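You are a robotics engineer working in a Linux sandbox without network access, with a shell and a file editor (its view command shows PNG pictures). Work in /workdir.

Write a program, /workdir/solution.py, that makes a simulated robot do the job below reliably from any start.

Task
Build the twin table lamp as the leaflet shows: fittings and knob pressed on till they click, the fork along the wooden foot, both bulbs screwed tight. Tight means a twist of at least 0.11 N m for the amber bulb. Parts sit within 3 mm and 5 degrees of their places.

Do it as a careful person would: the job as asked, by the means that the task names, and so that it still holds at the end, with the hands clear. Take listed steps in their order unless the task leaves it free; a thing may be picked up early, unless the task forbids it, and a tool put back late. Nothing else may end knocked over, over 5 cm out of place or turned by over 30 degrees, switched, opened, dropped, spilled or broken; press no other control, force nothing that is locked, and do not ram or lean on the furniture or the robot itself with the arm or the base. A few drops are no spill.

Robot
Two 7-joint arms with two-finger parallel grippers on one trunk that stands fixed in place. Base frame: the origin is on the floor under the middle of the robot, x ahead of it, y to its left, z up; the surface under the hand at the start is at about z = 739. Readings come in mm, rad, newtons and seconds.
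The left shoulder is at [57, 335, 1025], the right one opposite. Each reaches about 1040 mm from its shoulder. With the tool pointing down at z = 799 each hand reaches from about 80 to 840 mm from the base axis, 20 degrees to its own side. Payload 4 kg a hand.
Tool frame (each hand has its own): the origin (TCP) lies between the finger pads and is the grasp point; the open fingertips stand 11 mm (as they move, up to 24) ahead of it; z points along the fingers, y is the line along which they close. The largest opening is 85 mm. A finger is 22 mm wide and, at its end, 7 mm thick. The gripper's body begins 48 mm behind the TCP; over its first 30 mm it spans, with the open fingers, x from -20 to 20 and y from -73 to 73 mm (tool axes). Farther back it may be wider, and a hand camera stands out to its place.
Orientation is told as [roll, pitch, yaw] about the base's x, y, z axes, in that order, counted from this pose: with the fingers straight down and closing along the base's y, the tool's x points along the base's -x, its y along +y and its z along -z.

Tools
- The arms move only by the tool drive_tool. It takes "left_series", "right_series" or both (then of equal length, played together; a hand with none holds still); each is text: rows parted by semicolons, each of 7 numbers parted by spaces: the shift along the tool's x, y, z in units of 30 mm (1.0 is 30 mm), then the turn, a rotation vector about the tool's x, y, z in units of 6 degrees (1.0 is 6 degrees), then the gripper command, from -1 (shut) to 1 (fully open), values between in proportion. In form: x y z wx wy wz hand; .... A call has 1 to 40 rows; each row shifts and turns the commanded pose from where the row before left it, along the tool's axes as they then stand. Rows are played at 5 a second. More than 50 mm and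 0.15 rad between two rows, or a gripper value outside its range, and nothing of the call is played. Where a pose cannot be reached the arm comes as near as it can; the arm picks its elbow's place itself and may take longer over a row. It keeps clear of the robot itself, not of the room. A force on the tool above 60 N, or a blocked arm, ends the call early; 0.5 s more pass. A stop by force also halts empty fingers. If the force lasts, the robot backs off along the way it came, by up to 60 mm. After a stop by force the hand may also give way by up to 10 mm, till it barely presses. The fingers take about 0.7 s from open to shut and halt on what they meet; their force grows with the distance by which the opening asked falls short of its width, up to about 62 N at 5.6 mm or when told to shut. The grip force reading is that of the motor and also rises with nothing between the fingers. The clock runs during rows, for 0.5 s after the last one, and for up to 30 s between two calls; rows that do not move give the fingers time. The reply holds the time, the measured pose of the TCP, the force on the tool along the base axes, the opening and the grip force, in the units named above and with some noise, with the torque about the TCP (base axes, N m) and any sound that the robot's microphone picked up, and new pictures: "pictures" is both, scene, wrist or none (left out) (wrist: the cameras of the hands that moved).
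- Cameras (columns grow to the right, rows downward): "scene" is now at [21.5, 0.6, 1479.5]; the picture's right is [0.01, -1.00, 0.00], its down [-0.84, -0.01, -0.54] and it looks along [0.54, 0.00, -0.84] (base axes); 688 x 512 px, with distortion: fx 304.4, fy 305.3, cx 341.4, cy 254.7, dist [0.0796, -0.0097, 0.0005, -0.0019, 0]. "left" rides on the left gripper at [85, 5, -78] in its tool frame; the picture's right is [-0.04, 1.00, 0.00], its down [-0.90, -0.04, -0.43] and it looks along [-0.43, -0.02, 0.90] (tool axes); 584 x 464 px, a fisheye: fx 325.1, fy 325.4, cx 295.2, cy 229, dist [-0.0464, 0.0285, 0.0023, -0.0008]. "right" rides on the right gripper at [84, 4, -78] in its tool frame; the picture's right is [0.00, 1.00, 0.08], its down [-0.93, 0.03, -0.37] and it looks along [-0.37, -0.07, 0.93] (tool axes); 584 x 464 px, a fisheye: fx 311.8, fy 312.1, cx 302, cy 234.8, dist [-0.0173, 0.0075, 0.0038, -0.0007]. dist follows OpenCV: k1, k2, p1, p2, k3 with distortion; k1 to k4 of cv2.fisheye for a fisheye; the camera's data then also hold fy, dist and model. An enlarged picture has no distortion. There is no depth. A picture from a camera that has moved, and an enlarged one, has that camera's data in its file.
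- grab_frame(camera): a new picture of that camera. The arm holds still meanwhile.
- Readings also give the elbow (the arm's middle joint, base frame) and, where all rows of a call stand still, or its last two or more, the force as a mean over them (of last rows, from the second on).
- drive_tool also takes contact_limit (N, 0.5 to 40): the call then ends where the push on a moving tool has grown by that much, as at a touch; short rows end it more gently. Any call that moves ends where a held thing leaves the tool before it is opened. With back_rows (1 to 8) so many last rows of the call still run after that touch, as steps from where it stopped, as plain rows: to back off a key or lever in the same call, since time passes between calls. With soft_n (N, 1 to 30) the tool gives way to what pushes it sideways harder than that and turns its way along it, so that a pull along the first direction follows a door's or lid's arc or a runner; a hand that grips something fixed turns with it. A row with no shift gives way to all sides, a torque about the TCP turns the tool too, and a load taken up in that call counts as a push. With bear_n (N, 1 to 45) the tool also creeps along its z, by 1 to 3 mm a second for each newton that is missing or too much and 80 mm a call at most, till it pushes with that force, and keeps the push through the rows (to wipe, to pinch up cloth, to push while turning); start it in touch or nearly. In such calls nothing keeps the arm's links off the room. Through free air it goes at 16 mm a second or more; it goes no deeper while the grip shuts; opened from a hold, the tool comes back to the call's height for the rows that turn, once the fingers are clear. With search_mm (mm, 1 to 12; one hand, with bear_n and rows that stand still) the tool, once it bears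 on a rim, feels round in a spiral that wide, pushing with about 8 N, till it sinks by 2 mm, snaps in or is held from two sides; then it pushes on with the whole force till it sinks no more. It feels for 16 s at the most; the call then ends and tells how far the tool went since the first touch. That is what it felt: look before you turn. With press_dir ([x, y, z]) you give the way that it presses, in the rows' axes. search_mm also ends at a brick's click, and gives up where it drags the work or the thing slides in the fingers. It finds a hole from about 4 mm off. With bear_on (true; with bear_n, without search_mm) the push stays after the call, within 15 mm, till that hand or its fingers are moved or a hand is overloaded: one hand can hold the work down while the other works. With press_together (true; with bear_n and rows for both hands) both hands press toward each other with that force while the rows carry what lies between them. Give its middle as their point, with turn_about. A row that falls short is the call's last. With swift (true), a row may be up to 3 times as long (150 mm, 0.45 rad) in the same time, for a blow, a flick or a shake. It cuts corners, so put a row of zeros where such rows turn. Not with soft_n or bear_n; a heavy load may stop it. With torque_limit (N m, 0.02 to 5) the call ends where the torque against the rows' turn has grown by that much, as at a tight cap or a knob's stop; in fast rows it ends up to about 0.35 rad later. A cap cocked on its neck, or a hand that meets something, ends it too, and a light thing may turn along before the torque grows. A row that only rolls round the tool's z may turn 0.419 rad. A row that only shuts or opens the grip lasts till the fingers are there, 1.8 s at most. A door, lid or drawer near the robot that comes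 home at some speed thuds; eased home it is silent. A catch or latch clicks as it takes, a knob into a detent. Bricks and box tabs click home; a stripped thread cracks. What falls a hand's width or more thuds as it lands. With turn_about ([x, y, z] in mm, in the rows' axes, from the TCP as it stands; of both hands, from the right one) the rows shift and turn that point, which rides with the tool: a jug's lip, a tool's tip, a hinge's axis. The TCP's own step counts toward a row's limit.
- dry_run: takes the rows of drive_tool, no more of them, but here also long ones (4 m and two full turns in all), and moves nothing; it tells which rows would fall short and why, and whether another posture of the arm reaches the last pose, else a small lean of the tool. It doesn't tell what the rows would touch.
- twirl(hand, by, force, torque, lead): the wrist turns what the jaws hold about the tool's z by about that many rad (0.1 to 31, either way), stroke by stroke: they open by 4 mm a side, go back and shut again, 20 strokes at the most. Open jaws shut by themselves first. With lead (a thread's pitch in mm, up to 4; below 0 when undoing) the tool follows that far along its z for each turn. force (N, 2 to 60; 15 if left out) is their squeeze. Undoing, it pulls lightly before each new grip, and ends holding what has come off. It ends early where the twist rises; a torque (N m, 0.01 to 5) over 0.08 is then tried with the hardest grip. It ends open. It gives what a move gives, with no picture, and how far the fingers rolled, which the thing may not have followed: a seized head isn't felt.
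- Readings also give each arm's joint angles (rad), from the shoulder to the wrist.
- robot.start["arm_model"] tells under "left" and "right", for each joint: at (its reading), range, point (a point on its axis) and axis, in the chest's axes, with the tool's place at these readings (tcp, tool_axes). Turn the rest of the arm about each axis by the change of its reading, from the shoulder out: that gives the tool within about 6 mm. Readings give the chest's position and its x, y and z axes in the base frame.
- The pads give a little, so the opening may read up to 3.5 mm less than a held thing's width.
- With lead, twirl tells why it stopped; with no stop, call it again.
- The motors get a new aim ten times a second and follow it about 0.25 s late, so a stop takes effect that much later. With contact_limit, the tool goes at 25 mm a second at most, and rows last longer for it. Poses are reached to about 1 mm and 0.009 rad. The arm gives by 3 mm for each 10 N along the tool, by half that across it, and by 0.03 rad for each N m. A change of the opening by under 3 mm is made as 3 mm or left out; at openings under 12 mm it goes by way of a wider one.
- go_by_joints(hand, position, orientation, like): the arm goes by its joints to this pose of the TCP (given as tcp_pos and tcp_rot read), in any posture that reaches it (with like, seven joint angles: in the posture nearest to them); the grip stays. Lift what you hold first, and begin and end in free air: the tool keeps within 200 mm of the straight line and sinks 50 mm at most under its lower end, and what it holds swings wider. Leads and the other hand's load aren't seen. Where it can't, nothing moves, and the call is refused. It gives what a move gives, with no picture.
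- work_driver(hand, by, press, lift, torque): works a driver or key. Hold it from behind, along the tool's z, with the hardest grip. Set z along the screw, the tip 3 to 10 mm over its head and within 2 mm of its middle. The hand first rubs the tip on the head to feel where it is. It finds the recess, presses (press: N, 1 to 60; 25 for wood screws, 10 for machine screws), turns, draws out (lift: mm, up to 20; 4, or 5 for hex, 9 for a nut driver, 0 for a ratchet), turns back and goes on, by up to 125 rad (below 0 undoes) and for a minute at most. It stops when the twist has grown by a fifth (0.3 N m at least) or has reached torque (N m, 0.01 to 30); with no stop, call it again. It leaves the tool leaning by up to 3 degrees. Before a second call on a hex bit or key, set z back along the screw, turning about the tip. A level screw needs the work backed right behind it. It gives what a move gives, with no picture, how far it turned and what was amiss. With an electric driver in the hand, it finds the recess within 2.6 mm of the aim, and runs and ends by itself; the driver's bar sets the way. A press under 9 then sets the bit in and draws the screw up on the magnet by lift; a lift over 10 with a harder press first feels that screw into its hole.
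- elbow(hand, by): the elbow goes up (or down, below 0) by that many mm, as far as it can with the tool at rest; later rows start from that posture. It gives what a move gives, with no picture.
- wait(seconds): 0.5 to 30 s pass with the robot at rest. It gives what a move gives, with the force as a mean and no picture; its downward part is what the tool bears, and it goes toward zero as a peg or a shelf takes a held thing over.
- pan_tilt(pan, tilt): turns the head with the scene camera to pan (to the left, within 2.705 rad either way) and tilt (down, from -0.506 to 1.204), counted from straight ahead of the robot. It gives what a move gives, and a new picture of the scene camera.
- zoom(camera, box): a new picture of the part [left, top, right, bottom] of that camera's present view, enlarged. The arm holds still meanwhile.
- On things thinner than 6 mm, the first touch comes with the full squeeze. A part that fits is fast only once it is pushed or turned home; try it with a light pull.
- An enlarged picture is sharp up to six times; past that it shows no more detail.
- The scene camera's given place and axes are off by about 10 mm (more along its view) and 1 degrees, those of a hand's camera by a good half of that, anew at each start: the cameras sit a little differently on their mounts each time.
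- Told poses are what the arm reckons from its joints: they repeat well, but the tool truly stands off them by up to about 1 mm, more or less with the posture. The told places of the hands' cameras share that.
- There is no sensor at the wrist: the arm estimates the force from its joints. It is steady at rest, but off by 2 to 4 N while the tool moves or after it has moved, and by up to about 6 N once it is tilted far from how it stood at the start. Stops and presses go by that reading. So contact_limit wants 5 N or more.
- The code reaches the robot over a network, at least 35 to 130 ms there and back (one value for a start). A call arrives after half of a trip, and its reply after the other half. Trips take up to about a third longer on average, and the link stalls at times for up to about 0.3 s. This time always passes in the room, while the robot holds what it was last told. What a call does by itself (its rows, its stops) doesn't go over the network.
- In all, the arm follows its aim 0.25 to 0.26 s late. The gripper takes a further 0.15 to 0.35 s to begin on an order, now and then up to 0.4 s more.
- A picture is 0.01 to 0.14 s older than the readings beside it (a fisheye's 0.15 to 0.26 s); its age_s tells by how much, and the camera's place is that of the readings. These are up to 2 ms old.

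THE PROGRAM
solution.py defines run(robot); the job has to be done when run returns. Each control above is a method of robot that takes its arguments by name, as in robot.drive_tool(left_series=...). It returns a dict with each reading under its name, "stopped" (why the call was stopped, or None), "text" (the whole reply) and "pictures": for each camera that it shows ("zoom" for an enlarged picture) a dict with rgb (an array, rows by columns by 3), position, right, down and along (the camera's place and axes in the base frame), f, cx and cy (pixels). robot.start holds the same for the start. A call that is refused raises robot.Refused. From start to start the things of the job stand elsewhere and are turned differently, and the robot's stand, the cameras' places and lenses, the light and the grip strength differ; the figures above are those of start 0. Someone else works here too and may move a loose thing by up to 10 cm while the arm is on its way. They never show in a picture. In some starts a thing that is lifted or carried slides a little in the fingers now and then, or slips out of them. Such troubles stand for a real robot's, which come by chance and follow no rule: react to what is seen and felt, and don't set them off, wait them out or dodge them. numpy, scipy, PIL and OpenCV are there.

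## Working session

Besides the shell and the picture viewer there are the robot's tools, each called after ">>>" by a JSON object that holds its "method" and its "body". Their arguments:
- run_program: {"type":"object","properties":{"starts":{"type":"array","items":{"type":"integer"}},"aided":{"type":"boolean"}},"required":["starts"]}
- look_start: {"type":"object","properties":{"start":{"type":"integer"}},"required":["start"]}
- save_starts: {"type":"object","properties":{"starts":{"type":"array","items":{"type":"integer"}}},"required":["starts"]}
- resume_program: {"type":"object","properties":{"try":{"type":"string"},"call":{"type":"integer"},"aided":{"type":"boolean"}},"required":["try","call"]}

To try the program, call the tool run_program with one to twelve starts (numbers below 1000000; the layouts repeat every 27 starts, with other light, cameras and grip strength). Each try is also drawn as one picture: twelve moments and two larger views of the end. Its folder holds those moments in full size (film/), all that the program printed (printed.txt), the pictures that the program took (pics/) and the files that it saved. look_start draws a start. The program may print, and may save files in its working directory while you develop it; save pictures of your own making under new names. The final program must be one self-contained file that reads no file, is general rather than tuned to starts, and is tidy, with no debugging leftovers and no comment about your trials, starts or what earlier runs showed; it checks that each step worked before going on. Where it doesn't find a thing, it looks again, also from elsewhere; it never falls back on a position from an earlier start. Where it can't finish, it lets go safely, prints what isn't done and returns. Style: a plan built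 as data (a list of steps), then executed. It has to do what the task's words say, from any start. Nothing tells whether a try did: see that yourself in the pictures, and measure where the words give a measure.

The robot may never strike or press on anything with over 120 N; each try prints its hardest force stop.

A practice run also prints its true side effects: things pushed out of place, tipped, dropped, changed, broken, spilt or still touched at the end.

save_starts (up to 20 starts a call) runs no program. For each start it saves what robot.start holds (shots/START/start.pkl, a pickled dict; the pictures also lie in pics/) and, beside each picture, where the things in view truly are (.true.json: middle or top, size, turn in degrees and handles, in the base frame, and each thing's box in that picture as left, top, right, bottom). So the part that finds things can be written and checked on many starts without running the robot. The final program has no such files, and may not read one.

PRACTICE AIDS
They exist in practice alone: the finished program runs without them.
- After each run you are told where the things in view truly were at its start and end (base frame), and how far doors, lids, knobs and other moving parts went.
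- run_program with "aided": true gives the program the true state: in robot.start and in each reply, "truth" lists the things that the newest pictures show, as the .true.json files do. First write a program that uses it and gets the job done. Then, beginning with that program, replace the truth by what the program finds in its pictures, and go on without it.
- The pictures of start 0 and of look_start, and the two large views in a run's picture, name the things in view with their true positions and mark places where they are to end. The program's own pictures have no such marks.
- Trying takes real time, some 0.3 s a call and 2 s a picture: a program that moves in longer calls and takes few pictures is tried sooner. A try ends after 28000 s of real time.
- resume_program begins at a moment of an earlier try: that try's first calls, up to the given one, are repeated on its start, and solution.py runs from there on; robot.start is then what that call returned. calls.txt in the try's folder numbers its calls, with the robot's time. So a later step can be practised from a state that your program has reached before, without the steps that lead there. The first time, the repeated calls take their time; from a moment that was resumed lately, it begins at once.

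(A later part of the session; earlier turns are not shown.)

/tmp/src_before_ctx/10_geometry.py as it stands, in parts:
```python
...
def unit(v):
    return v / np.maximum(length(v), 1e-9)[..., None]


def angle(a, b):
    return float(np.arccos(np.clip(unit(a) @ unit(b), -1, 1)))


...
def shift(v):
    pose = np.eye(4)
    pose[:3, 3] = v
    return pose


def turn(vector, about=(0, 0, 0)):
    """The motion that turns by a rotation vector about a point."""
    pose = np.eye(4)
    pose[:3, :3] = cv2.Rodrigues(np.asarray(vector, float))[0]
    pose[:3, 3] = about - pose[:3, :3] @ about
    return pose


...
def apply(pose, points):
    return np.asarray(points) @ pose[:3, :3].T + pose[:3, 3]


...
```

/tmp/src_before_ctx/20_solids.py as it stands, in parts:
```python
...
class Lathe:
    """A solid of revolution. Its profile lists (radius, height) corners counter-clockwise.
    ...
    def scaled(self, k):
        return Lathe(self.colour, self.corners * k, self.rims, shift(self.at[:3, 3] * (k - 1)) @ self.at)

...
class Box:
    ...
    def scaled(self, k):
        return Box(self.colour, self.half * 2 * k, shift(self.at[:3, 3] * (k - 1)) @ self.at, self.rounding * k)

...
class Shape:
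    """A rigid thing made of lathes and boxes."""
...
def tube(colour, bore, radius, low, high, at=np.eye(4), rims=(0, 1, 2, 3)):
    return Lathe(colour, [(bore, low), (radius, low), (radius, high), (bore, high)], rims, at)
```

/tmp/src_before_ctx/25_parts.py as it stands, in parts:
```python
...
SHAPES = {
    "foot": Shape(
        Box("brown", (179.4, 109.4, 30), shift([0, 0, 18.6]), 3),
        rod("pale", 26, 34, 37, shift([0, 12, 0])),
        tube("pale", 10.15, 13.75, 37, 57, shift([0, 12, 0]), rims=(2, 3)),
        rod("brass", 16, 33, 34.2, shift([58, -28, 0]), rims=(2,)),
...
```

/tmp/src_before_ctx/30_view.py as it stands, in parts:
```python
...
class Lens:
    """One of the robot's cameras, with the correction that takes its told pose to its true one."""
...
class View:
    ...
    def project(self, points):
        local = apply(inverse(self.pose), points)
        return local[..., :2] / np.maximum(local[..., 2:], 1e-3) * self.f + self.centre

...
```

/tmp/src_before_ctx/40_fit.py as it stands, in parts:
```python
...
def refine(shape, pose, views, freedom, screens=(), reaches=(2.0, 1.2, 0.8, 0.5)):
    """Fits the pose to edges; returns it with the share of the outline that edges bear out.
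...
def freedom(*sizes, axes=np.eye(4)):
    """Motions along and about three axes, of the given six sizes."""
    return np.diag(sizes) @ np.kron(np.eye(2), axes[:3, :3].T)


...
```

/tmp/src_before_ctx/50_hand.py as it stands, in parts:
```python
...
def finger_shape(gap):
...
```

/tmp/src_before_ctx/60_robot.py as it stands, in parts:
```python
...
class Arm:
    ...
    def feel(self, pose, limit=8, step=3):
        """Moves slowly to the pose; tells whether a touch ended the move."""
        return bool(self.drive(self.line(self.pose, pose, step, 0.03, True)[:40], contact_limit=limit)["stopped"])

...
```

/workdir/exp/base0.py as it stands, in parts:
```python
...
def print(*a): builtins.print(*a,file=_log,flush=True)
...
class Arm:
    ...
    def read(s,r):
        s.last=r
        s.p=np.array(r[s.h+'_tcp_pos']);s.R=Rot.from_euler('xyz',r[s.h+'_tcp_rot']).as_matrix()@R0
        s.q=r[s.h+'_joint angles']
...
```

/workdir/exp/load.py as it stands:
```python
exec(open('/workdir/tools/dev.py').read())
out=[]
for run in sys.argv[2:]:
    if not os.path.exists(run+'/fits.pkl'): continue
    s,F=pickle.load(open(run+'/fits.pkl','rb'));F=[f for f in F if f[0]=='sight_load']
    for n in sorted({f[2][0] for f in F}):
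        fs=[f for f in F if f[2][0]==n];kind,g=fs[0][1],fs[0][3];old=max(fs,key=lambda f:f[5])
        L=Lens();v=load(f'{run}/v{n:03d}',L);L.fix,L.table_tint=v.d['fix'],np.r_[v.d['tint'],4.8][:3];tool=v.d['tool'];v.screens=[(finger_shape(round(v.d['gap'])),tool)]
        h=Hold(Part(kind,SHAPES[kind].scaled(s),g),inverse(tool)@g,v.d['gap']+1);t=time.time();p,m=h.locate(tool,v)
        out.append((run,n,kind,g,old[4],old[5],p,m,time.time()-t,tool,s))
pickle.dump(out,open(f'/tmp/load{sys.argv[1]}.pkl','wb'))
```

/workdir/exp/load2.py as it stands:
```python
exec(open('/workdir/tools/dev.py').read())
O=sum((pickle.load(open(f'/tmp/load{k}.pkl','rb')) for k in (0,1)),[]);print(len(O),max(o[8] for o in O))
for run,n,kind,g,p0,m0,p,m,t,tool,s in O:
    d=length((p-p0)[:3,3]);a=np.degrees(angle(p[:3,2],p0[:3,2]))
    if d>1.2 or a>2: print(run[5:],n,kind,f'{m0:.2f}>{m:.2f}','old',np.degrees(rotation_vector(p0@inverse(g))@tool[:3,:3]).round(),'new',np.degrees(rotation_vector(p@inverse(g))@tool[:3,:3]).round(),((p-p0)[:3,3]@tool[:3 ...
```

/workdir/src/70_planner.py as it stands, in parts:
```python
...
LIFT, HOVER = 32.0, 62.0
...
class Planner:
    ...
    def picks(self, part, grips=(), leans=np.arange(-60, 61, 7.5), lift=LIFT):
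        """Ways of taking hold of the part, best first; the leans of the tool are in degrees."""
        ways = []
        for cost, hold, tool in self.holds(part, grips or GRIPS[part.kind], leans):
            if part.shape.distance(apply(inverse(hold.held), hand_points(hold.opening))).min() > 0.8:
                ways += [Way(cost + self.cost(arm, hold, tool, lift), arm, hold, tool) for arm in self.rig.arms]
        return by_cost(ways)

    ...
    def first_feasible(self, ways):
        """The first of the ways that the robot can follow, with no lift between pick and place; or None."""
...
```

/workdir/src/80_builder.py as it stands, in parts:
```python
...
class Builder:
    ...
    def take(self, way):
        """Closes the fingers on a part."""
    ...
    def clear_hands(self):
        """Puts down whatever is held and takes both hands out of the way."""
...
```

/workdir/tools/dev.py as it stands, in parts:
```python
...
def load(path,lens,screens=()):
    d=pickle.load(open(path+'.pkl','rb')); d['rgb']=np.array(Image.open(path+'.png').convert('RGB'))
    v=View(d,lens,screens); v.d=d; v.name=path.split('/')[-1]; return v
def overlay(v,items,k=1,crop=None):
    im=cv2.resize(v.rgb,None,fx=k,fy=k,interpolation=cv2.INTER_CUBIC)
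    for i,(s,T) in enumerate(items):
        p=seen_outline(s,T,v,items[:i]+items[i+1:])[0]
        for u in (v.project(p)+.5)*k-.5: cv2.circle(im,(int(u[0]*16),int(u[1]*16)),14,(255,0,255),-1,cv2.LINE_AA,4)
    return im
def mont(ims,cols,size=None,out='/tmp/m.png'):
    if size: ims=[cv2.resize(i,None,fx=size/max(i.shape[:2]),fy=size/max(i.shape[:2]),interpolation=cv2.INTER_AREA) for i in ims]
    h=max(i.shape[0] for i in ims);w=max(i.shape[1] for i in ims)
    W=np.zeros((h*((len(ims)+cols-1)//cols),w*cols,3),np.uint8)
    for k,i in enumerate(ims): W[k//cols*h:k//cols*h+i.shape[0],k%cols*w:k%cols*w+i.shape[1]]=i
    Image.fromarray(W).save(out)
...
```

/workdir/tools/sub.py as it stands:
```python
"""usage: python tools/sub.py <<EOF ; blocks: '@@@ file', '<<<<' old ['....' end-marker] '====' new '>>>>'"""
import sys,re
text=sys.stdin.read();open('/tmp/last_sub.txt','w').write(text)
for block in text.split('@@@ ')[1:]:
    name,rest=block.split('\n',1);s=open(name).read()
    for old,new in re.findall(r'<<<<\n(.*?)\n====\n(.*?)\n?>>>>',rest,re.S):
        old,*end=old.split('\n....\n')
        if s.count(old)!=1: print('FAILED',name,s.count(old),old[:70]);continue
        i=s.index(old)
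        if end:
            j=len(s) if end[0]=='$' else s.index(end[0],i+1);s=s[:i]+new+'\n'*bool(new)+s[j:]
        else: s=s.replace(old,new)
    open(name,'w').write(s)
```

View /tmp/m.png

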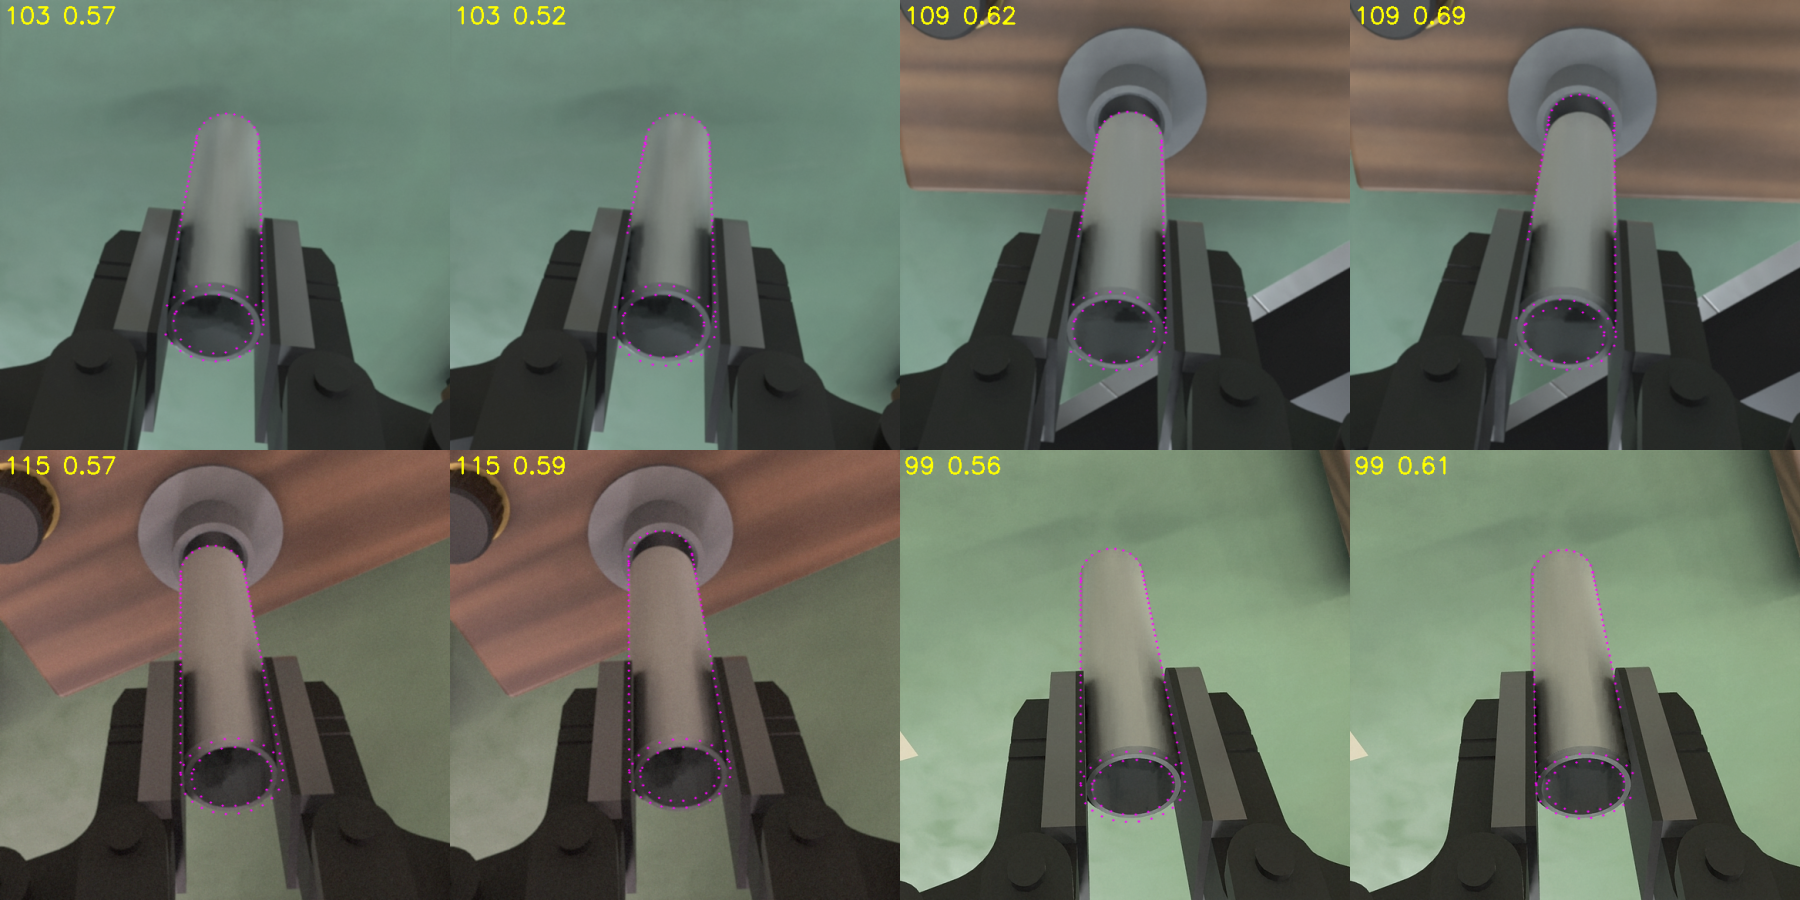

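```bash
cd /workdir && sed -n 1,125p src/20_solids.py | grep -n -A42 "^class Lathe" ; grep -n -A3 "^def tube\|^def rod" src/20_solids.py; cat > exp/tune.py <<'EOF'
exec(open('/workdir/tools/dev.py').read())
def data(kind,whos,runs):
    D=[]
    for run in runs:
        s,F=pickle.load(open(run+'/fits.pkl','rb'))
        for who in whos:
            for f in [f for f in F if f[0]==who and f[1]==kind and f[5]>.45][1 if who=='sight' else 0:][:1]:
                L=Lens();v=load(f'{run}/v{f[2][0]:03d}',L);L.fix,L.table_tint=v.d['fix'],np.r_[v.d['tint'],4.8][:3];v.screens=[(finger_shape(round(v.d['gap'])),v.d['tool'])]
                D.append((who,s,v,f[4]))
    return D
RUNS=sorted(glob.glob('runs/03[45]_*')+glob.glob('runs/040_*'))
def score(shapes,D):
    R={k:{} for k in shapes}
    for who,s,v,p in D:
        for k,S in shapes.items():
            q,m=refine(S.scaled(s),p,[v],freedom(1.5,1,1.5,.01,.04,0,axes=v.d['tool']) if who=='sight_load' else freedom(3,3,.5,0,0,0),(),(1.5,1,.7,.5));R[k].setdefault(who,[]).append(m)
    for k,r in R.items(): print(k,*[f'{w} {np.mean(x):.2f}/{min(x):.2f}' for w,x in r.items()])
EOF
cat > /tmp/w.py <<'EOF'
exec(open('/workdir/exp/tune.py').read())
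D=data('stem',('sight','sight_load','sight_seat'),RUNS)
def stem(i=7.7,c=8.9,h=1,r=9.9,L=80,rims=(1,2,4,5)): return Shape(Lathe('pale',[(i,0),(c,0),(r,h),(r,L-h),(c,L),(i,L)],rims))
score({'old':SHAPES['stem'],**{str(k):stem(**k) for k in [{},{'c':8.6},{'c':9.2},{'i':7.4},{'i':8},{'h':1.6},{'r':9.7},{'r':10.1},{'L':78.5},{'L':81.5},{'rims':(2,3,4,5)},{'rims':(2,4,5)}]}},D)
D=data('cap',('sight','sight_load','leave_in_seat'),RUNS)
def cap(r=13.5,h=16.5,c=10.5,k=19.6,t=20.5,rims=(2,3,4,5)): return Shape(Lathe("red", [(0, 12), (10.2, 12), (10.2, 0), (r, 0), (r, h), (c,k), (0, t)],rims))
def dome(r=13.5,h=16.5,t=20.3,e=4): return Shape(Lathe("red", [(0, 12), (10.2, 12), (10.2, 0), (r, 0), *[(r-e+e*np.cos(a),h+(t-h)*np.sin(a)) for a in np.radians(np.linspace(0,90,9))],(0,t)],(2,3)))
score({**{str(k):cap(**k) for k in [{},{'rims':(2,3,4)},{'rims':(2,3)}]},**{'dome'+str(k):dome(**k) for k in [{},{'e':6},{'e':5,'h':15.5},{'t':19.5},{'t':21}]}},D)
EOF
OMP_NUM_THREADS=1 python /tmp/w.py
```

```text
3:class Lathe:
4-    """A solid of revolution. Its profile lists (radius, height) corners counter-clockwise.
5-
6-    Rims are the numbers of those corners that show as a line.
7-    """
8-
9-    def __init__(self, colour, profile, rims=(), at=np.eye(4)):
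10-        self.colour, self.at, self.back = colour, at, inverse(at)
11-        self.corners = np.array(profile, float)
12-        self.sides = np.roll(self.corners, -1, 0) - self.corners
13-        self.normals = unit(self.sides[:, ::-1] * [1, -1])
14-        self.rims = list(rims)
15-
16-    def scaled(self, k):
17-        return Lathe(self.colour, self.corners * k, self.rims, shift(self.at[:3, 3] * (k - 1)) @ self.at)
18-
19-    def distance(self, points):
20-        across, along = np.hypot(points[:, 0], points[:, 1]) + 1e-4, points[:, 2] + 1e-4
21-        nearest, inside = np.full(len(points), np.inf), np.zeros(len(points), bool)
22-        for corner, (out, up) in zip(self.corners, self.sides):
23-            r, z = across - corner[0], along - corner[1]
24-            if corner[0] > 0 or out > 0:
25-                part = np.clip((r * out + z * up) / (out ** 2 + up ** 2), 0, 1)
26-                nearest = np.minimum(nearest, (r - part * out) ** 2 + (z - part * up) ** 2)
27-            if up:
28-                inside ^= (z / up >= 0) & (z / up < 1) & (r < z / up * out)
29-        return np.sqrt(nearest) * np.where(inside, -1, 1)
30-
31-    @lru_cache(maxsize=None)
32-    def along_sides(self, gap):
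33-        rows = [[*(corner + t * side), *normal]
34-                for corner, side, normal in zip(self.corners, self.sides, self.normals)
35-                if corner[0] > 0 or side[0] > 0 for t in between(length(side), gap)]
36-        return np.array(rows).T
37-
38-    def outline(self, eye, gap):
39-        """Points and tangents of the rims and of the contour as seen from eye."""
40-        r, z, out, up = self.along_sides(gap)
41-        cosine = (out * r + up * (z - eye[2])) / (out * np.hypot(*eye[:2]) + 1e-9)
42-        r, z, out, up, cosine = (v[abs(cosine) < 1][:, None] for v in (r, z, out, up, cosine))
43-        points, tangents = [], []
44-        for sign in (-1, 1):
45-            radial = ring(heading(eye) + sign * np.arccos(cosine[:, 0]))
195:def rod(colour, radius, low, high, at=np.eye(4), rims=(1, 2)):
196-    return Lathe(colour, [(0, low), (radius, low), (radius, high), (0, high)], rims, at)
197-
198-
199:def tube(colour, bore, radius, low, high, at=np.eye(4), rims=(0, 1, 2, 3)):
200-    return Lathe(colour, [(bore, low), (radius, low), (radius, high), (bore, high)], rims, at)
201-
202-
old sight 0.82/0.72 sight_load 0.74/0.56 sight_seat 0.85/0.45
{} sight 0.84/0.78 sight_load 0.83/0.68 sight_seat 0.66/0.32
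{'c': 8.6} sight 0.84/0.74 sight_load 0.80/0.68 sight_seat 0.67/0.33
{'c': 9.2} sight 0.84/0.77 sight_load 0.82/0.69 sight_seat 0.67/0.42
{'i': 7.4} sight 0.81/0.73 sight_load 0.80/0.67 sight_seat 0.65/0.30
{'i': 8} sight 0.84/0.77 sight_load 0.83/0.68 sight_seat 0.67/0.34
{'h': 1.6} sight 0.84/0.78 sight_load 0.82/0.70 sight_seat 0.66/0.32
{'r': 9.7} sight 0.77/0.62 sight_load 0.78/0.67 sight_seat 0.66/0.32
{'r': 10.1} sight 0.85/0.77 sight_load 0.82/0.71 sight_seat 0.67/0.32
{'L': 78.5} sight 0.76/0.67 sight_load 0.77/0.63 sight_seat 0.66/0.32
{'L': 81.5} sight 0.84/0.76 sight_load 0.83/0.68 sight_seat 0.67/0.32
{'rims': (2, 3, 4, 5)} sight 0.83/0.77 sight_load 0.82/0.69 sight_seat 0.75/0.39
{'rims': (2, 4, 5)} sight 0.84/0.78 sight_load 0.83/0.68 sight_seat 0.66/0.32
{} sight 0.67/0.61 sight_load 0.71/0.62 leave_in_seat 0.63/0.56
{'rims': (2, 3, 4)} sight 0.81/0.75 sight_load 0.79/0.72 leave_in_seat 0.82/0.74
{'rims': (2, 3)} sight 0.90/0.75 sight_load 0.93/0.82 leave_in_seat 0.91/0.84
dome{} sight 0.87/0.75 sight_load 0.88/0.78 leave_in_seat 0.91/0.84
dome{'e': 6} sight 0.89/0.75 sight_load 0.89/0.80 leave_in_seat 0.91/0.84
dome{'e': 5, 'h': 15.5} sight 0.89/0.75 sight_load 0.90/0.77 leave_in_seat 0.91/0.84
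dome{'t': 19.5} sight 0.89/0.75 sight_load 0.89/0.80 leave_in_seat 0.91/0.84
dome{'t': 21} sight 0.87/0.75 sight_load 0.87/0.80 leave_in_seat 0.90/0.84
```

```bash
cd /workdir && cat > /tmp/w.py <<'EOF'
exec(open('/workdir/exp/tune.py').read())
D=data('stem',('sight','sight_load','sight_seat'),RUNS)
def stem(i=7.85,c=8.9,h=1,r=9.95,L=80,rims=(1,2,4,5)): return Shape(Lathe('pale',[(i,0),(c,0),(r,h),(r,L-h),(c,L),(i,L)],rims))
score({'old':SHAPES['stem'],**{str(k):stem(**k) for k in [{'rims':(2,3,4,5)},{'rims':(2,3,5)},{'rims':(2,3,4,5),'c':9.1},{'rims':(2,3,4,5),'c':9.3},{'rims':(2,4,5),'c':9.5},{'rims':(2,3,4,5),'h':1.6,'c':9.1}]}},D)
ims=[]
for who,s,v,p in D:
    if who=='sight_seat':
        S=stem(rims=(2,3,4,5)).scaled(s);q,m=refine(S,p,[v],freedom(3,3,.5,0,0,0));u=(v.project(apply(q,Z*80*s))*2).astype(int)
        im=overlay(v,[(S,q)],2)[max(u[1]-200,0):u[1]+200,u[0]-200:u[0]+200].copy();cv2.putText(im,f'{m:.2f}',(5,30),0,1,(255,255,0),2);ims.append((m,im))
mont([i for m,i in sorted(ims,key=lambda x:x[0])][:4],4)
D=data('bulb',('sight',),RUNS)
for who,s,v,p in D:
    S=SHAPES['bulb'].scaled(s);ax=unit(np.cross(Z,p[:3,2]));c=apply(p,Z*40*s)
    print(round(np.degrees(angle(p[:3,2],Z))),round(np.degrees(angle(p[:3,2],v.eye-c))),np.array([refine(S,turn(ax*np.radians(d),c)@p,[v],freedom(3,3,.3,0,0,.1))[1] for d in (-6,-4,-2,0,2,4,6)]))
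EOF
OMP_NUM_THREADS=1 python /tmp/w.py
```

```text
old sight 0.82/0.72 sight_load 0.74/0.56 sight_seat 0.85/0.45
{'rims': (2, 3, 4, 5)} sight 0.83/0.77 sight_load 0.83/0.69 sight_seat 0.75/0.39
{'rims': (2, 3, 5)} sight 0.85/0.76 sight_load 0.82/0.67 sight_seat 0.92/0.49
{'rims': (2, 3, 4, 5), 'c': 9.1} sight 0.84/0.77 sight_load 0.83/0.72 sight_seat 0.75/0.39
{'rims': (2, 3, 4, 5), 'c': 9.3} sight 0.84/0.78 sight_load 0.83/0.70 sight_seat 0.75/0.39
{'rims': (2, 4, 5), 'c': 9.5} sight 0.84/0.77 sight_load 0.81/0.63 sight_seat 0.86/0.49
{'rims': (2, 3, 4, 5), 'h': 1.6, 'c': 9.1} sight 0.82/0.77 sight_load 0.83/0.72 sight_seat 0.75/0.39
71 88 [0.72 0.72 0.66 0.67 0.69 0.7  0.79]
71 67 [0.77 0.81 0.79 0.68 0.73 0.66 0.77]
71 92 [0.76 0.76 0.62 0.74 0.74 0.77 0.76]
71 73 [0.82 0.84 0.82 0.86 0.83 0.84 0.8 ]
71 80 [0.79 0.76 0.61 0.7  0.7  0.7  0.73]
71 122 [0.75 0.75 0.64 0.68 0.75 0.79 0.78]
71 81 [0.76 0.74 0.73 0.72 0.71 0.78 0.72]
71 74 [0.83 0.77 0.73 0.73 0.75 0.7  0.71]
71 82 [0.78 0.76 0.77 0.72 0.92 0.86 0.78]
71 82 [0.74 0.73 0.7  0.7  0.72 0.73 0.7 ]
71 117 [0.73 0.73 0.74 0.78 0.79 0.87 0.8 ]
71 122 [0.75 0.74 0.69 0.71 0.77 0.82 0.84]
71 108 [0.71 0.72 0.73 0.77 0.78 0.9  0.89]
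71 66 [0.77 0.83 0.78 0.72 0.8  0.77 0.73]
```

View /tmp/m.png

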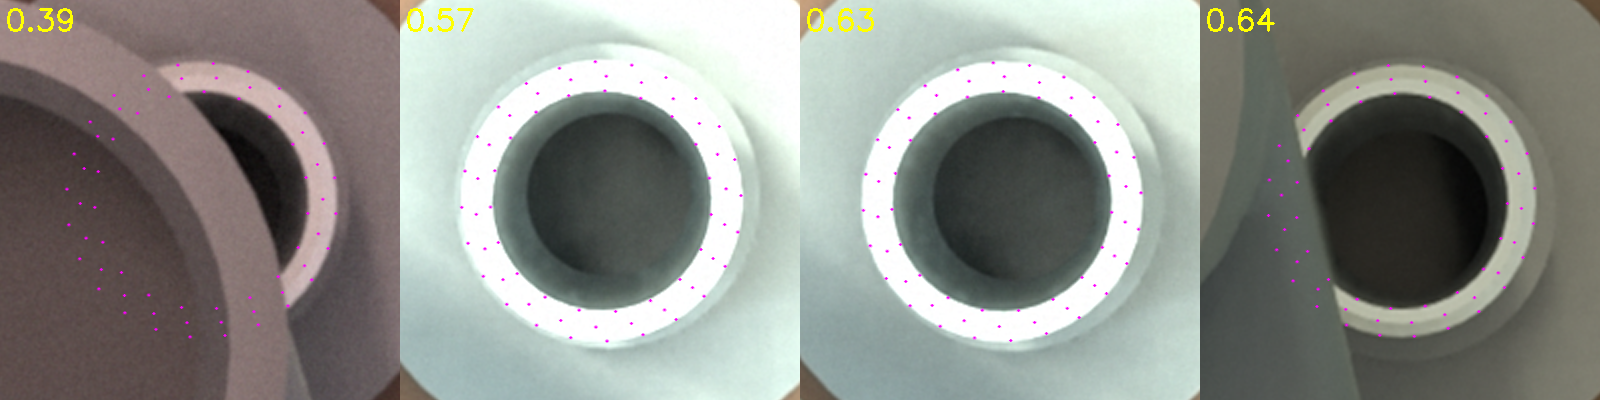

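```bash
cd /workdir && python tools/sub.py <<'EOF'
@@@ src/25_parts.py
<<<<
    "stem": Shape(tube("pale", 7.7, 9.9, 0, 80)),
====
    "stem": Shape(Lathe("pale", [(7.85, 0), (8.9, 0), (9.95, 1), (9.95, 79), (8.9, 80), (7.85, 80)], (0, 2, 3, 5))),
>>>>
<<<<
                       (2, 3, 4, 5))),
====
                       (2, 3))),
>>>>
<<<<
(0, 71),
====
(0, 74),
>>>>
@@@ src/70_planner.py
<<<<
[(0.16, 0), (0.72, 0.08)]:  # a cap's outline shows no tilt
            if merit < 0.6:
====
[(0.16, 0.06), (0.72, 0.1)]:  # a cap's outline shows no tilt
            if merit < 0.57:
>>>>
EOF
cat src/45_search.py; cat exp/det1.py exp/det3.py
```

```text
# ---------------------------------------------------------------- searching the table

def overlaps(shape, pose, things):
    """Whether much of the shape, its underside apart, lies in or on one of the (shape, pose) things."""
    points, normals, _ = shape.skin(5)
    points = apply(pose, points[normals @ pose[2, :3] > -0.9])
    return any(other.encloses(apply(inverse(at), points), 2).mean() > 0.3 for other, at in things
               if length(apply(at, other.middle) - points.mean(0)) < other.radius + shape.radius)


def by_its_bore(kind, shape, pose, views):
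    """The pose of a knob or cap that stands on an end: it is upside down if a dark bore shows on top."""
    middle, bore = apply(pose, shape.middle), BORES[kind] * shape.top / SHAPES[kind].top
    rims = np.array([middle + Z * shape.middle[2] + radius * ring(ROUND) for radius in (bore + 1.7, bore - 1.7)])
    darker = np.median([np.subtract(*sample(view.tint, view.project(rims))[..., 2]) for view in views])
    return shift(middle) @ turn(X * np.pi * (darker > 0.3)) @ shift(-shape.middle)


class Volume:
    """What wide pictures from many sides show of the space over the table, on a raster."""
    CELL, COUNT = 5.0, (181, 281, 32)

    def __init__(self, views, table):
        self.views, self.table = views, table
        self.corner = np.array([200, -700, table + self.CELL / 2])
        self.seen = self.gather(np.float32(view.clear) for view in views)
        self.shares = {}

    def gather(self, images):
        total = np.zeros(self.COUNT, np.float32)
        for view, image in zip(self.views, images):
            camera = np.array([[view.f, 0, view.centre[0]], [0, view.f, view.centre[1]], Z]) @ inverse(view.pose)[:3]
            for level in range(self.COUNT[2]):
                plane = frame(Y * self.CELL, X * self.CELL, Z, self.corner + Z * self.CELL * level)[:, [0, 1, 3]]
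                total[..., level] += cv2.warpPerspective(image, camera @ plane, self.COUNT[1::-1],
                                                         flags=cv2.INTER_LINEAR | cv2.WARP_INVERSE_MAP)
        return total

    def share(self, colour):
        """For each cell, the share of the pictures that show this colour there."""
        if colour not in self.shares:
            self.shares[colour] = self.gather(view.likeness(colour) for view in self.views) / (self.seen + 0.5)
        return self.shares[colour]

    @cached_property
    def solid(self):
        """The cells through which hardly any picture shows the table, as far as they stand on it."""
        return np.cumprod(self.share("table") * (self.seen + 0.5) < 0.6 + 0.08 * self.seen, 2).astype(bool)

    @cached_property
    def backdrop(self):
        """Where the table ends or something as large as a leaflet covers it."""
        return ndimage.maximum_filter(ndimage.minimum_filter(self.solid[..., 0], 33), 35)

    def heights(self):
        """How high things stand over each cell of the table. Tape is left out, and the leaflets lean back."""
        heights = self.solid.sum(2) * self.CELL
        heights = np.where(heights > 35, heights, ndimage.grey_opening(heights, 4))
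        return np.where(self.backdrop, np.cumsum(self.backdrop, 0) * self.CELL * 1.6, heights)

    def hunches(self, shape, turns, screens):
        """Poses, turned in one of the given ways, at which the shape's colours fill it and end at its sides."""
        points, normals, colours = (values[::len(values) // 150 + 1] for values in shape.skin(5))
        outer = (((points - shape.middle) * normals).sum(1) > 0) & (shape.distance(points + 8 * normals) > 6)
        names, numbers, counts = np.unique(colours, return_inverse=True, return_counts=True)
        shares = np.pad([self.share(name) for name in names], [(0, 0)] + [(25, 25)] * 3, "edge")
        strides = np.array(shares.strides) // shares.itemsize
        filled = ndimage.uniform_filter(self.share(names[counts.argmax()]), (int(shape.radius / 8),) * 2 + (1,))
        cells = np.argwhere((filled > 0.35) & ~self.backdrop[..., None])
        rise = (cells[:, 2] + 0.5) * self.CELL + shape.lowest(turns[0] @ shift(-shape.middle))
        cells = cells[(rise > -4) & (rise < 40)]
        for other, pose in screens:
            local = apply(inverse(pose), self.corner + cells * self.CELL)
            taken = length(local - other.middle) < other.radius + 4
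            taken[taken] = other.encloses(local[taken], 4)
            cells = cells[~taken]
        scores, places = np.zeros((len(cells), len(turns)), np.float32), cells @ strides[1:]
        for column, turned in zip(scores.T, turns):
            for depth, weight, used in ((-2, 1.5, slice(None)), (8, -1, outer & (abs(normals @ turned[2, :3]) < 0.7))):
                steps = np.round(apply(turned, points - shape.middle + depth * normals) / self.CELL).astype(int)
                offsets = (np.column_stack([numbers, steps + 25]) @ strides)[used]
                column += weight * sum(shares.ravel()[offset:].take(places) for offset in offsets) / len(offsets)
        for _ in range(5 if len(turns) > 1 else 10):
            if scores.size and scores.max() > 0.4:
                best = scores.max(1).argmax()
                for way in np.argsort(-scores[best])[:4]:
                    yield shift(self.corner + cells[best] * self.CELL) @ turns[way] @ shift(-shape.middle)
                scores[length((cells - cells[best])[:, :2]) * self.CELL < 0.8 * shape.radius] = 0

    def views_of(self, point, screens=()):
        """The nearest pictures that show the point."""
        views = [view for view in self.views if in_sight(point[None], view, screens)[0]]
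        return sorted(views, key=lambda view: length(view.eye - point))[:8]

    def find(self, kind, shape, screens):
        """The pose of one more part of this kind, and how well the pictures bear it out."""
        rough = []
        for tilt in REST_TILTS[kind]:
            for pose in self.hunches(shape, rest_turns(kind, tilt), screens):
                views = self.views_of(apply(pose, shape.middle), screens)
                if len(views) > 1 and not overlaps(shape, pose, screens):
                    rough.append((*best_shift(shape, pose, views, grid(*[spaced(-4, 4, 2)] * 3), 1.5), views))
        fits, reaches = [(None, 0.0)], (shape.radius / 20, 2, 1.5, 1.2)
        for pose, _, views in sorted(rough, key=lambda fit: -fit[1])[:6]:
            pose, support = refine(shape, pose, views, freedom(3, 3, 3, 0, 0, 0.2), screens, reaches)
            aloft = kind != "fork" and abs(shape.lowest(pose) - self.table) > 4
            odd = int(aloft) + (kind not in BORES and pose[2, 2] < -0.9)
            merit = support * np.sqrt(colour_match(shape, pose, views, screens)) * 0.85 ** odd
            if kind in BORES and abs(pose[2, 2]) > 0.9:
                pose = by_its_bore(kind, shape, pose, views)
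            if not overlaps(shape, pose, screens):
                fits.append((pose, merit))
        return best_of(fits)


exec(open('/workdir/tools/dev.py').read())
DEBUG=len(sys.argv)==2
for k in map(int,sys.argv[1:]):
    V,T,foot,s=calibrated(k);t0=time.time();S={n:v.scaled(s) for n,v in SHAPES.items()}
    G=grid(spaced(280,760,15),spaced(-450,450,15),[foot[2,3]])
    for L in {v.lens for v in V}:
        L.table_tint=np.median(np.vstack([sample(v.tint,v.project(G[in_sight(G,v,[])])) for v in V if v.lens is L]),0)
    vol=Volume(V,foot[2,3]);scr=[];line=[]
    for kind,n in [('foot',1),('fork',1),('shade',2),('holder',2),('bulb',2),('stem',1),('cap',1),('knob',1)]+[(q,-1) for q in list(REST_TILTS)[1:]]:
        for i in range(abs(n)):
            p,m=vol.find(kind,S[kind],scr)
            if n<0: line.append(f'{m:.2f}');continue
            c=apply(p,S[kind].middle);t=min([t for t in T if KIND.get(t['name'])==kind],key=lambda t:length(c-t['centre']))
            e=length(c-t['centre']);dt=abs(np.degrees(angle(p[:3,2],Z))-t['tilt'])
            line.append(f"{kind[:3]} {m:.2f}/{e:.1f}"+(f' BAD{c}{dt:.0f}' if e>5 or dt>5 else ''));scr.append((S[kind],p))
    print(k,*line,round(time.time()-t0),flush=True)
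# replays Volume.find for one kind on a survey of a run: RUN:INDEX:KIND[,KIND]
exec(open('/workdir/tools/dev.py').read());exec(open('/workdir/tools/off.py').read())
def survey(run,which):
    run='/workdir/runs/'+run;rig,B,P=offline(run,0)
    f=sorted(glob.glob(run+'/bench*.pkl'),key=lambda f:int(f.split('bench')[1][:-4]))[which];b=pickle.load(open(f,'rb'))
    B.lamp={k:Part(kind,B.shapes[kind],p) for k,(kind,p) in b['lamp'].items()};B.loose=[Part(kind,B.shapes[kind],p) for kind,p in b['loose']]
    V=[]
    for n,(fix,tint) in zip(b['views'],b['fix']):
        L=Lens();L.fix,L.table_tint=fix,tint;p=pickle.load(open(f'{run}/v{n:03d}.pkl','rb'));V.append(load(f'{run}/v{n:03d}',L,[(finger_shape(round(p['gap'])),p['tool'])]))
    return B,Volume(V,B.table)
if __name__=='__main__':
  _bo=best_of
  def best_of(fits):
    fits=list(fits)
    if sys._getframe(1).f_code.co_name=='find':
        top=_bo(fits)[0];d={}
        for p,m in fits:
            if p is not None and length(apply(p,S.middle)-apply(top,S.middle))<15: t=round(np.degrees(angle(p[:3,2],Z)));d[t]=max(d.get(t,0),round(float(m),2))
        print(a,kind,None if top is None else apply(top,S.middle).round(),d,flush=True)
    return _bo(fits)
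  for a in sys.argv[1:]:
    run,w,kinds=a.split(':');B,vol=survey(run.replace('_','_start'),int(w))
    for kind in kinds.split(','):
        S=B.shapes[kind];vol.find(kind,S,B.things(*[p for p in B.loose if p.kind==kind]))
```

```bash
cd /workdir && export OMP_NUM_THREADS=1; for r in runs/036_* runs/03[0-3]_*; do [ -f $r/log.txt ] && echo $r $(grep "^found cap" $r/log.txt | sed 's/found cap//;s/\.[0-9]\([] ]\)/\1/g' | tr '\n' '|'); done | cut -c1-400; (timeout 560 python exp/det1.py 0 1 2 3 31 5 & timeout 560 python exp/det1.py 6 7 8 9 10 11; wait)
```

```text
runs/036_start109 [802 50 752] 0 0.55| [802 50 752. ] 0 0.60| [802 50 751] 0 0.60| [802 50 751. ] 0 0.61| [802 51 752] 0 0.58| [802 50 751. ] 0 0.61| [802 50 751] 0 0.62| [802 50 750] 0 0.61| [803 51 751] 0 0.59|
runs/036_start112 [645 -142 753] 0 0.56| [645 -142 753. ] 0 0.54| [645 -142 752] 0 0.57| [645 -142 753. ] 0 0.56| [645 -142 752] 0 0.54| [373 -190 752] 180 0.49|
runs/036_start113 [726 -118 743] 0 0.70| [725 -117 744] 0 0.60| [725 -118 746] 0 0.53| [725 -118. 745] 0 0.56| [725 -118 744] 0 0.58| [725 -117 744] 0 0.58| [725 -118. 746] 0 0.55| [725 -117 745. ] 0 0.58|
runs/036_start115 [606 114 742] 0 0.67| [606 114 741] 0 0.46| [606 115 742] 0 0.49| [606 114 743. ] 0 0.44| [606 115 742] 0 0.49| [606 115 743. ] 0 0.48| [605 115 743] 0 0.47| [606 114 742] 0 0.43| [606 115 741] 0 0.51|
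runs/036_start117 [701 268 749] 0 0.58| [700 267 749] 0 0.52| [701 267 749] 0 0.50| [700 266 750. ] 0 0.52| [700 267. 749] 0 0.53| [700 267 750. ] 0 0.53| [701 267 750. ] 0 0.48| [700 266 749] 0 0.53|
runs/036_start118 [547 276 742] 0 0.57| [547 275 742] 0 0.51| [547 275 742] 0 0.51| [547 273 744] 0 0.52| [547 275 742] 0 0.50| [534 267 742] 0 0.51|
runs/032_start56
runs/033_start56
6 foo 0.77/3.0 for 0.73/1.6 sha 0.77/1.3 sha 0.77/2.0 hol 0.66/1.0 hol 0.61/0.6 bul 0.69/0.5 bul 0.57/1.8 ste 0.67/1.4 cap 0.59/1.7 kno 0.77/1.9 0.26 0.28 0.28 0.31 0.33 0.28 0.34 56
0 foo 0.76/1.8 for 0.55/2.7 sha 0.80/3.2 sha 0.65/1.2 hol 0.61/1.4 hol 0.54/3.4 bul 0.56/1.5 bul 0.56/2.5 ste 0.74/1.8 cap 0.63/0.8 kno 0.69/2.6 0.19 0.25 0.26 0.15 0.35 0.00 0.24 56
7 foo 0.84/1.9 for 0.74/1.4 sha 0.80/0.4 sha 0.78/0.5 hol 0.57/2.3 hol 0.53/1.8 bul 0.70/2.4 bul 0.56/3.1 ste 0.81/1.2 cap 0.82/0.7 kno 0.83/2.0 0.14 0.26 0.26 0.24 0.31 0.37 0.36 53
1 foo 0.81/1.9 for 0.80/1.3 sha 0.91/0.3 sha 0.70/1.3 hol 0.71/0.4 hol 0.63/0.6 bul 0.74/2.0 bul 0.72/1.3 ste 0.95/0.9 cap 0.76/1.0 kno 0.59/5.9 BAD[614.27 236.93 754.83]0 0.35 0.32 0.27 0.00 0.29 0.00 0.32 59
8 foo 0.81/1.3 for 0.82/0.2 sha 0.87/0.6 sha 0.79/1.3 hol 0.76/1.3 hol 0.71/1.2 bul 0.71/1.3 bul 0.71/1.7 ste 0.80/0.9 cap 0.81/1.1 kno 0.82/1.2 0.31 0.19 0.31 0.34 0.32 0.37 0.24 58
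2 foo 0.82/1.0 for 0.80/1.2 sha 0.81/2.1 sha 0.80/1.4 hol 0.80/1.2 hol 0.76/1.3 bul 0.75/1.4 bul 0.70/2.0 ste 0.76/1.0 cap 0.77/0.9 kno 0.77/2.3 0.36 0.31 0.29 0.29 0.31 0.00 0.43 61
9 foo 0.68/3.8 for 0.65/1.0 sha 0.79/1.3 sha 0.68/3.5 hol 0.72/0.4 hol 0.63/1.3 bul 0.77/0.9 bul 0.63/2.3 ste 0.81/1.2 cap 0.74/1.5 kno 0.79/0.8 0.26 0.35 0.34 0.37 0.28 0.41 0.34 51
3 foo 0.77/2.3 for 0.82/0.9 sha 0.92/1.2 sha 0.78/1.1 hol 0.77/1.0 hol 0.67/1.0 bul 0.76/0.7 bul 0.49/3.8 ste 0.83/0.9 cap 0.85/0.9 kno 0.87/0.4 0.29 0.28 0.32 0.31 0.35 0.26 0.00 59
10 foo 0.80/2.8 for 0.78/1.0 sha 0.88/1.4 sha 0.76/0.8 hol 0.73/0.5 hol 0.67/0.8 bul 0.53/1.9 bul 0.53/1.8 ste 0.79/0.4 cap 0.79/0.8 kno 0.73/1.0 0.20 0.17 0.29 0.23 0.38 0.38 0.35 57
31 foo 0.86/2.0 for 0.84/1.8 sha 0.82/1.5 sha 0.79/1.1 hol 0.69/0.7 hol 0.69/1.1 bul 0.86/1.4 bul 0.75/1.3 ste 0.85/0.8 cap 0.86/0.8 kno 0.75/1.6 0.17 0.39 0.29 0.38 0.29 0.30 0.30 55
11 foo 0.75/2.6 for 0.63/1.5 sha 0.72/1.4 sha 0.55/1.2 hol 0.61/1.1 hol 0.56/0.9 bul 0.74/0.9 bul 0.69/1.9 ste 0.79/0.9 cap 0.77/0.9 kno 0.72/0.4 0.18 0.22 0.29 0.34 0.40 0.00 0.33 50
5 foo 0.65/1.8 for 0.78/1.7 sha 0.88/1.6 sha 0.81/1.0 hol 0.56/2.7 hol 0.52/1.6 bul 0.82/1.2 bul 0.67/0.3 ste 0.88/1.0 cap 0.64/1.2 kno 0.69/1.9 0.20 0.23 0.26 0.28 0.42 0.00 0.35 55
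```

```bash
cd /workdir && python tools/sub.py <<'EOF'
@@@ src/80_builder.py
<<<<
        """Presses a part into its seat till it clicks: as it is held, and if need be with the shut fingertips."""
====
        """Presses a part into its seat till it clicks: as it is held, and if need be with the shut fingertips."""
        if step.kind == "cap" and step.name in self.bench.lamp and not self.rig.clicked:
            self.take_off(step)
>>>>
<<<<
    def press_with_fingertips(self, step):
====
    def take_off(self, step):
        """Puts a part that may sit cocked back on the table, unless it withstands a light pull."""
        way = self.planner.first_feasible(self.planner.picks(self.bench.lamp[step.name]))
        if way:
            self.take(way)
            start = way.arm.pose
            if way.arm.feel(shift(Z * LIFT) @ start, limit=7):
                way.arm.feel(start, limit=25)
            else:
                self.bench.loose.append(self.bench.lamp.pop(step.name))
            self.clear_hands()

    def press_with_fingertips(self, step):
>>>>
EOF
export OMP_NUM_THREADS=1; (timeout 570 python exp/load.py 0 runs/034_* runs/040_* runs/028_start84 runs/036_start117 &  timeout 570 python exp/load.py 1 runs/035_* runs/036_start112 runs/036_start118 runs/028_start56 runs/028_start89; wait); python exp/load2.py | sed 's/  */ /g'; grep -n -E "TROUBLE|bear_n': 45" runs/040_start17/log.txt | tail -12 | cut -c1-120; ls runs/040_start17/bench*; tail -3 runs/040_start17/calls.txt; tail -3 runs/040_start17/log.txt | cut -c1-100
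```

```text
716 1.0284919738769531
034_start162 103 stem 0.57>0.57 old [-0. 0. 0.] new [-0. 0. 0.] [ 1.7 -0.2 -3. ]
034_start162 168 cap 0.54>0.73 old [ 0. 13. 0.] new [-0. -0. -0.] [-0. 0.1 -2. ]
034_start162 289 bulb 0.57>0.70 old [0. 0. 0.] new [-0. 5. -0.] [ 1.5 0. -2.3]
034_start190 102 stem 0.56>0.59 old [-0. -0. 0.] new [ 0. -1. -0.] [ 1.7 -0.3 -2.5]
034_start190 172 cap 0.58>0.59 old [ 0. -1. -0.] new [ 0. 0. -0.] [-1.8 -0.3 -2.3]
034_start194 247 cap 0.58>0.80 old [ 0. -3. -0.] new [0. 0. 0.] [ 0.6 -0. -0.7]
040_start12 318 holder 0.54>0.80 old [ 0. -14. -0.] new [-0. 31. -0.] [24. 0.2 -6.2]
040_start17 111 stem 0.59>0.59 old [ 1. -0. 0.] new [ 0. -0. 0.] [ 1.4 0.4 -2.8]
040_start17 192 cap 0.55>0.83 old [ 0. 14. 0.] new [ 0. -0. 0.] [-2.2 -0.4 0.6]
040_start17 271 cap 0.63>0.82 old [ 0. 13. -0.] new [-0. 0. -0.] [-0.2 -0.3 -1.8]
028_start84 155 cap 0.61>0.77 old [ 0. 18. 0.] new [-0. -0. 0.] [-0.9 -0. -1.9]
028_start84 377 bulb 0.63>0.66 old [0. 5. 0.] new [-0. 3. -0.] [-1.5 0.2 1.7]
036_start117 165 knob 0.57>0.52 old [-0. 23. -0.] new [-0. 0. -0.] [-2.1 -0.1 -6. ]
035_start116 371 bulb 0.51>0.59 old [ 0. 14. 0.] new [ 3. 2. -8.] [-3.5 -2.8 3.6]
035_start146 439 shade 0.70>0.58 old [-0. 0. 0.] new [0. 1. 0.] [-0.4 -0.2 1.1]
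035_start192 361 bulb 0.66>0.68 old [ 0. 10. 0.] new [-1. 1. 9.] [ 0.1 -6.1 -5.7]
036_start112 623 cap 0.52>0.50 old [-0. -6. 0.] new [ 0. -0. -0.] [-0.4 -0. 0.2]
036_start112 1543 bulb 0.56>0.79 old [ 0. 0. -0.] new [0. 5. 0.] [0.6 0. 0. ]
036_start112 1546 bulb 0.56>0.78 old [ 0. 1. -0.] new [0. 4. 0.] [ 0.7 0. -0.4]
036_start118 703 bulb 0.51>0.69 old [ -0. -23. 0.] new [ -4. -37. 3.] [-10.7 3.5 2.3]
028_start56 489 shade 0.51>0.51 old [ 0. -0. -0.] new [ 0. -0. 0.] [ 0.8 0.1 -1.5]
028_start89 392 bulb 0.46>0.68 old [-0. 5. 0.] new [-3. 4. 3.] [-0.7 2.7 1.4]
028_start89 468 bulb 0.52>0.66 old [0. 5. 0.] new [ 0. 1. -0.] [-1.4 0.1 2. ]
203:TROUBLE the left arm stopped short: out of reach
294:TROUBLE the cap is not where it was
338:TROUBLE the cap is not where it was
382:TROUBLE the cap is not where it was
436: #473 l {'bear_n': 45} t 975.0 [668.9 22.1 920.7] F [-5. 3.9 44.8] gap 0.0 J [0.8 1. 1.1 0.9 -0.9 1.4 0.5] 
437: #474 l {'bear_n': 45} t 976.7 [668.9 22.1 920.7] F [-5.2 4. 45.2] gap 0.0 J [0.8 1. 1.1 0.9 -0.9 1.4 0.5] 
441:TROUBLE the cap has not clicked home
493: #543 l {'bear_n': 45} t 1126.2 [668.7 20.3 921.2] F [-6.4 3.1 44.3] gap 0.0 J [0.8 1. 1. 0.9 -0.8 1.4 0.5] 
494: #544 l {'bear_n': 45} t 1128.0 [668.4 20.4 921.1] F [-6.4 3.2 45.3] gap 0.0 J [0.8 1. 1. 0.9 -0.8 1.4 0.5] 
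498:TROUBLE the cap has not clicked home
542:TROUBLE the cap is not where it was
589:TROUBLE the cap is not where it was
runs/040_start17/bench061.pkl
runs/040_start17/bench261.pkl
runs/040_start17/bench342.pkl
runs/040_start17/bench402.pkl
runs/040_start17/bench462.pkl
runs/040_start17/bench533.pkl
runs/040_start17/bench597.pkl
runs/040_start17/bench657.pkl
660 1383.2 s drive_tool
661 1383.3 s zoom
662 1387.3 s drive_tool
TROUBLE the cap is not where it was
 #662 l t 1387.3 [473.6 561. 1021.6] F [1.3 -0.6 -1.9] gap 0.0 J [0.2 0.6 1.2 1.4 -0.6 1.5 1.1] 
END cpu 226 rss 552
```

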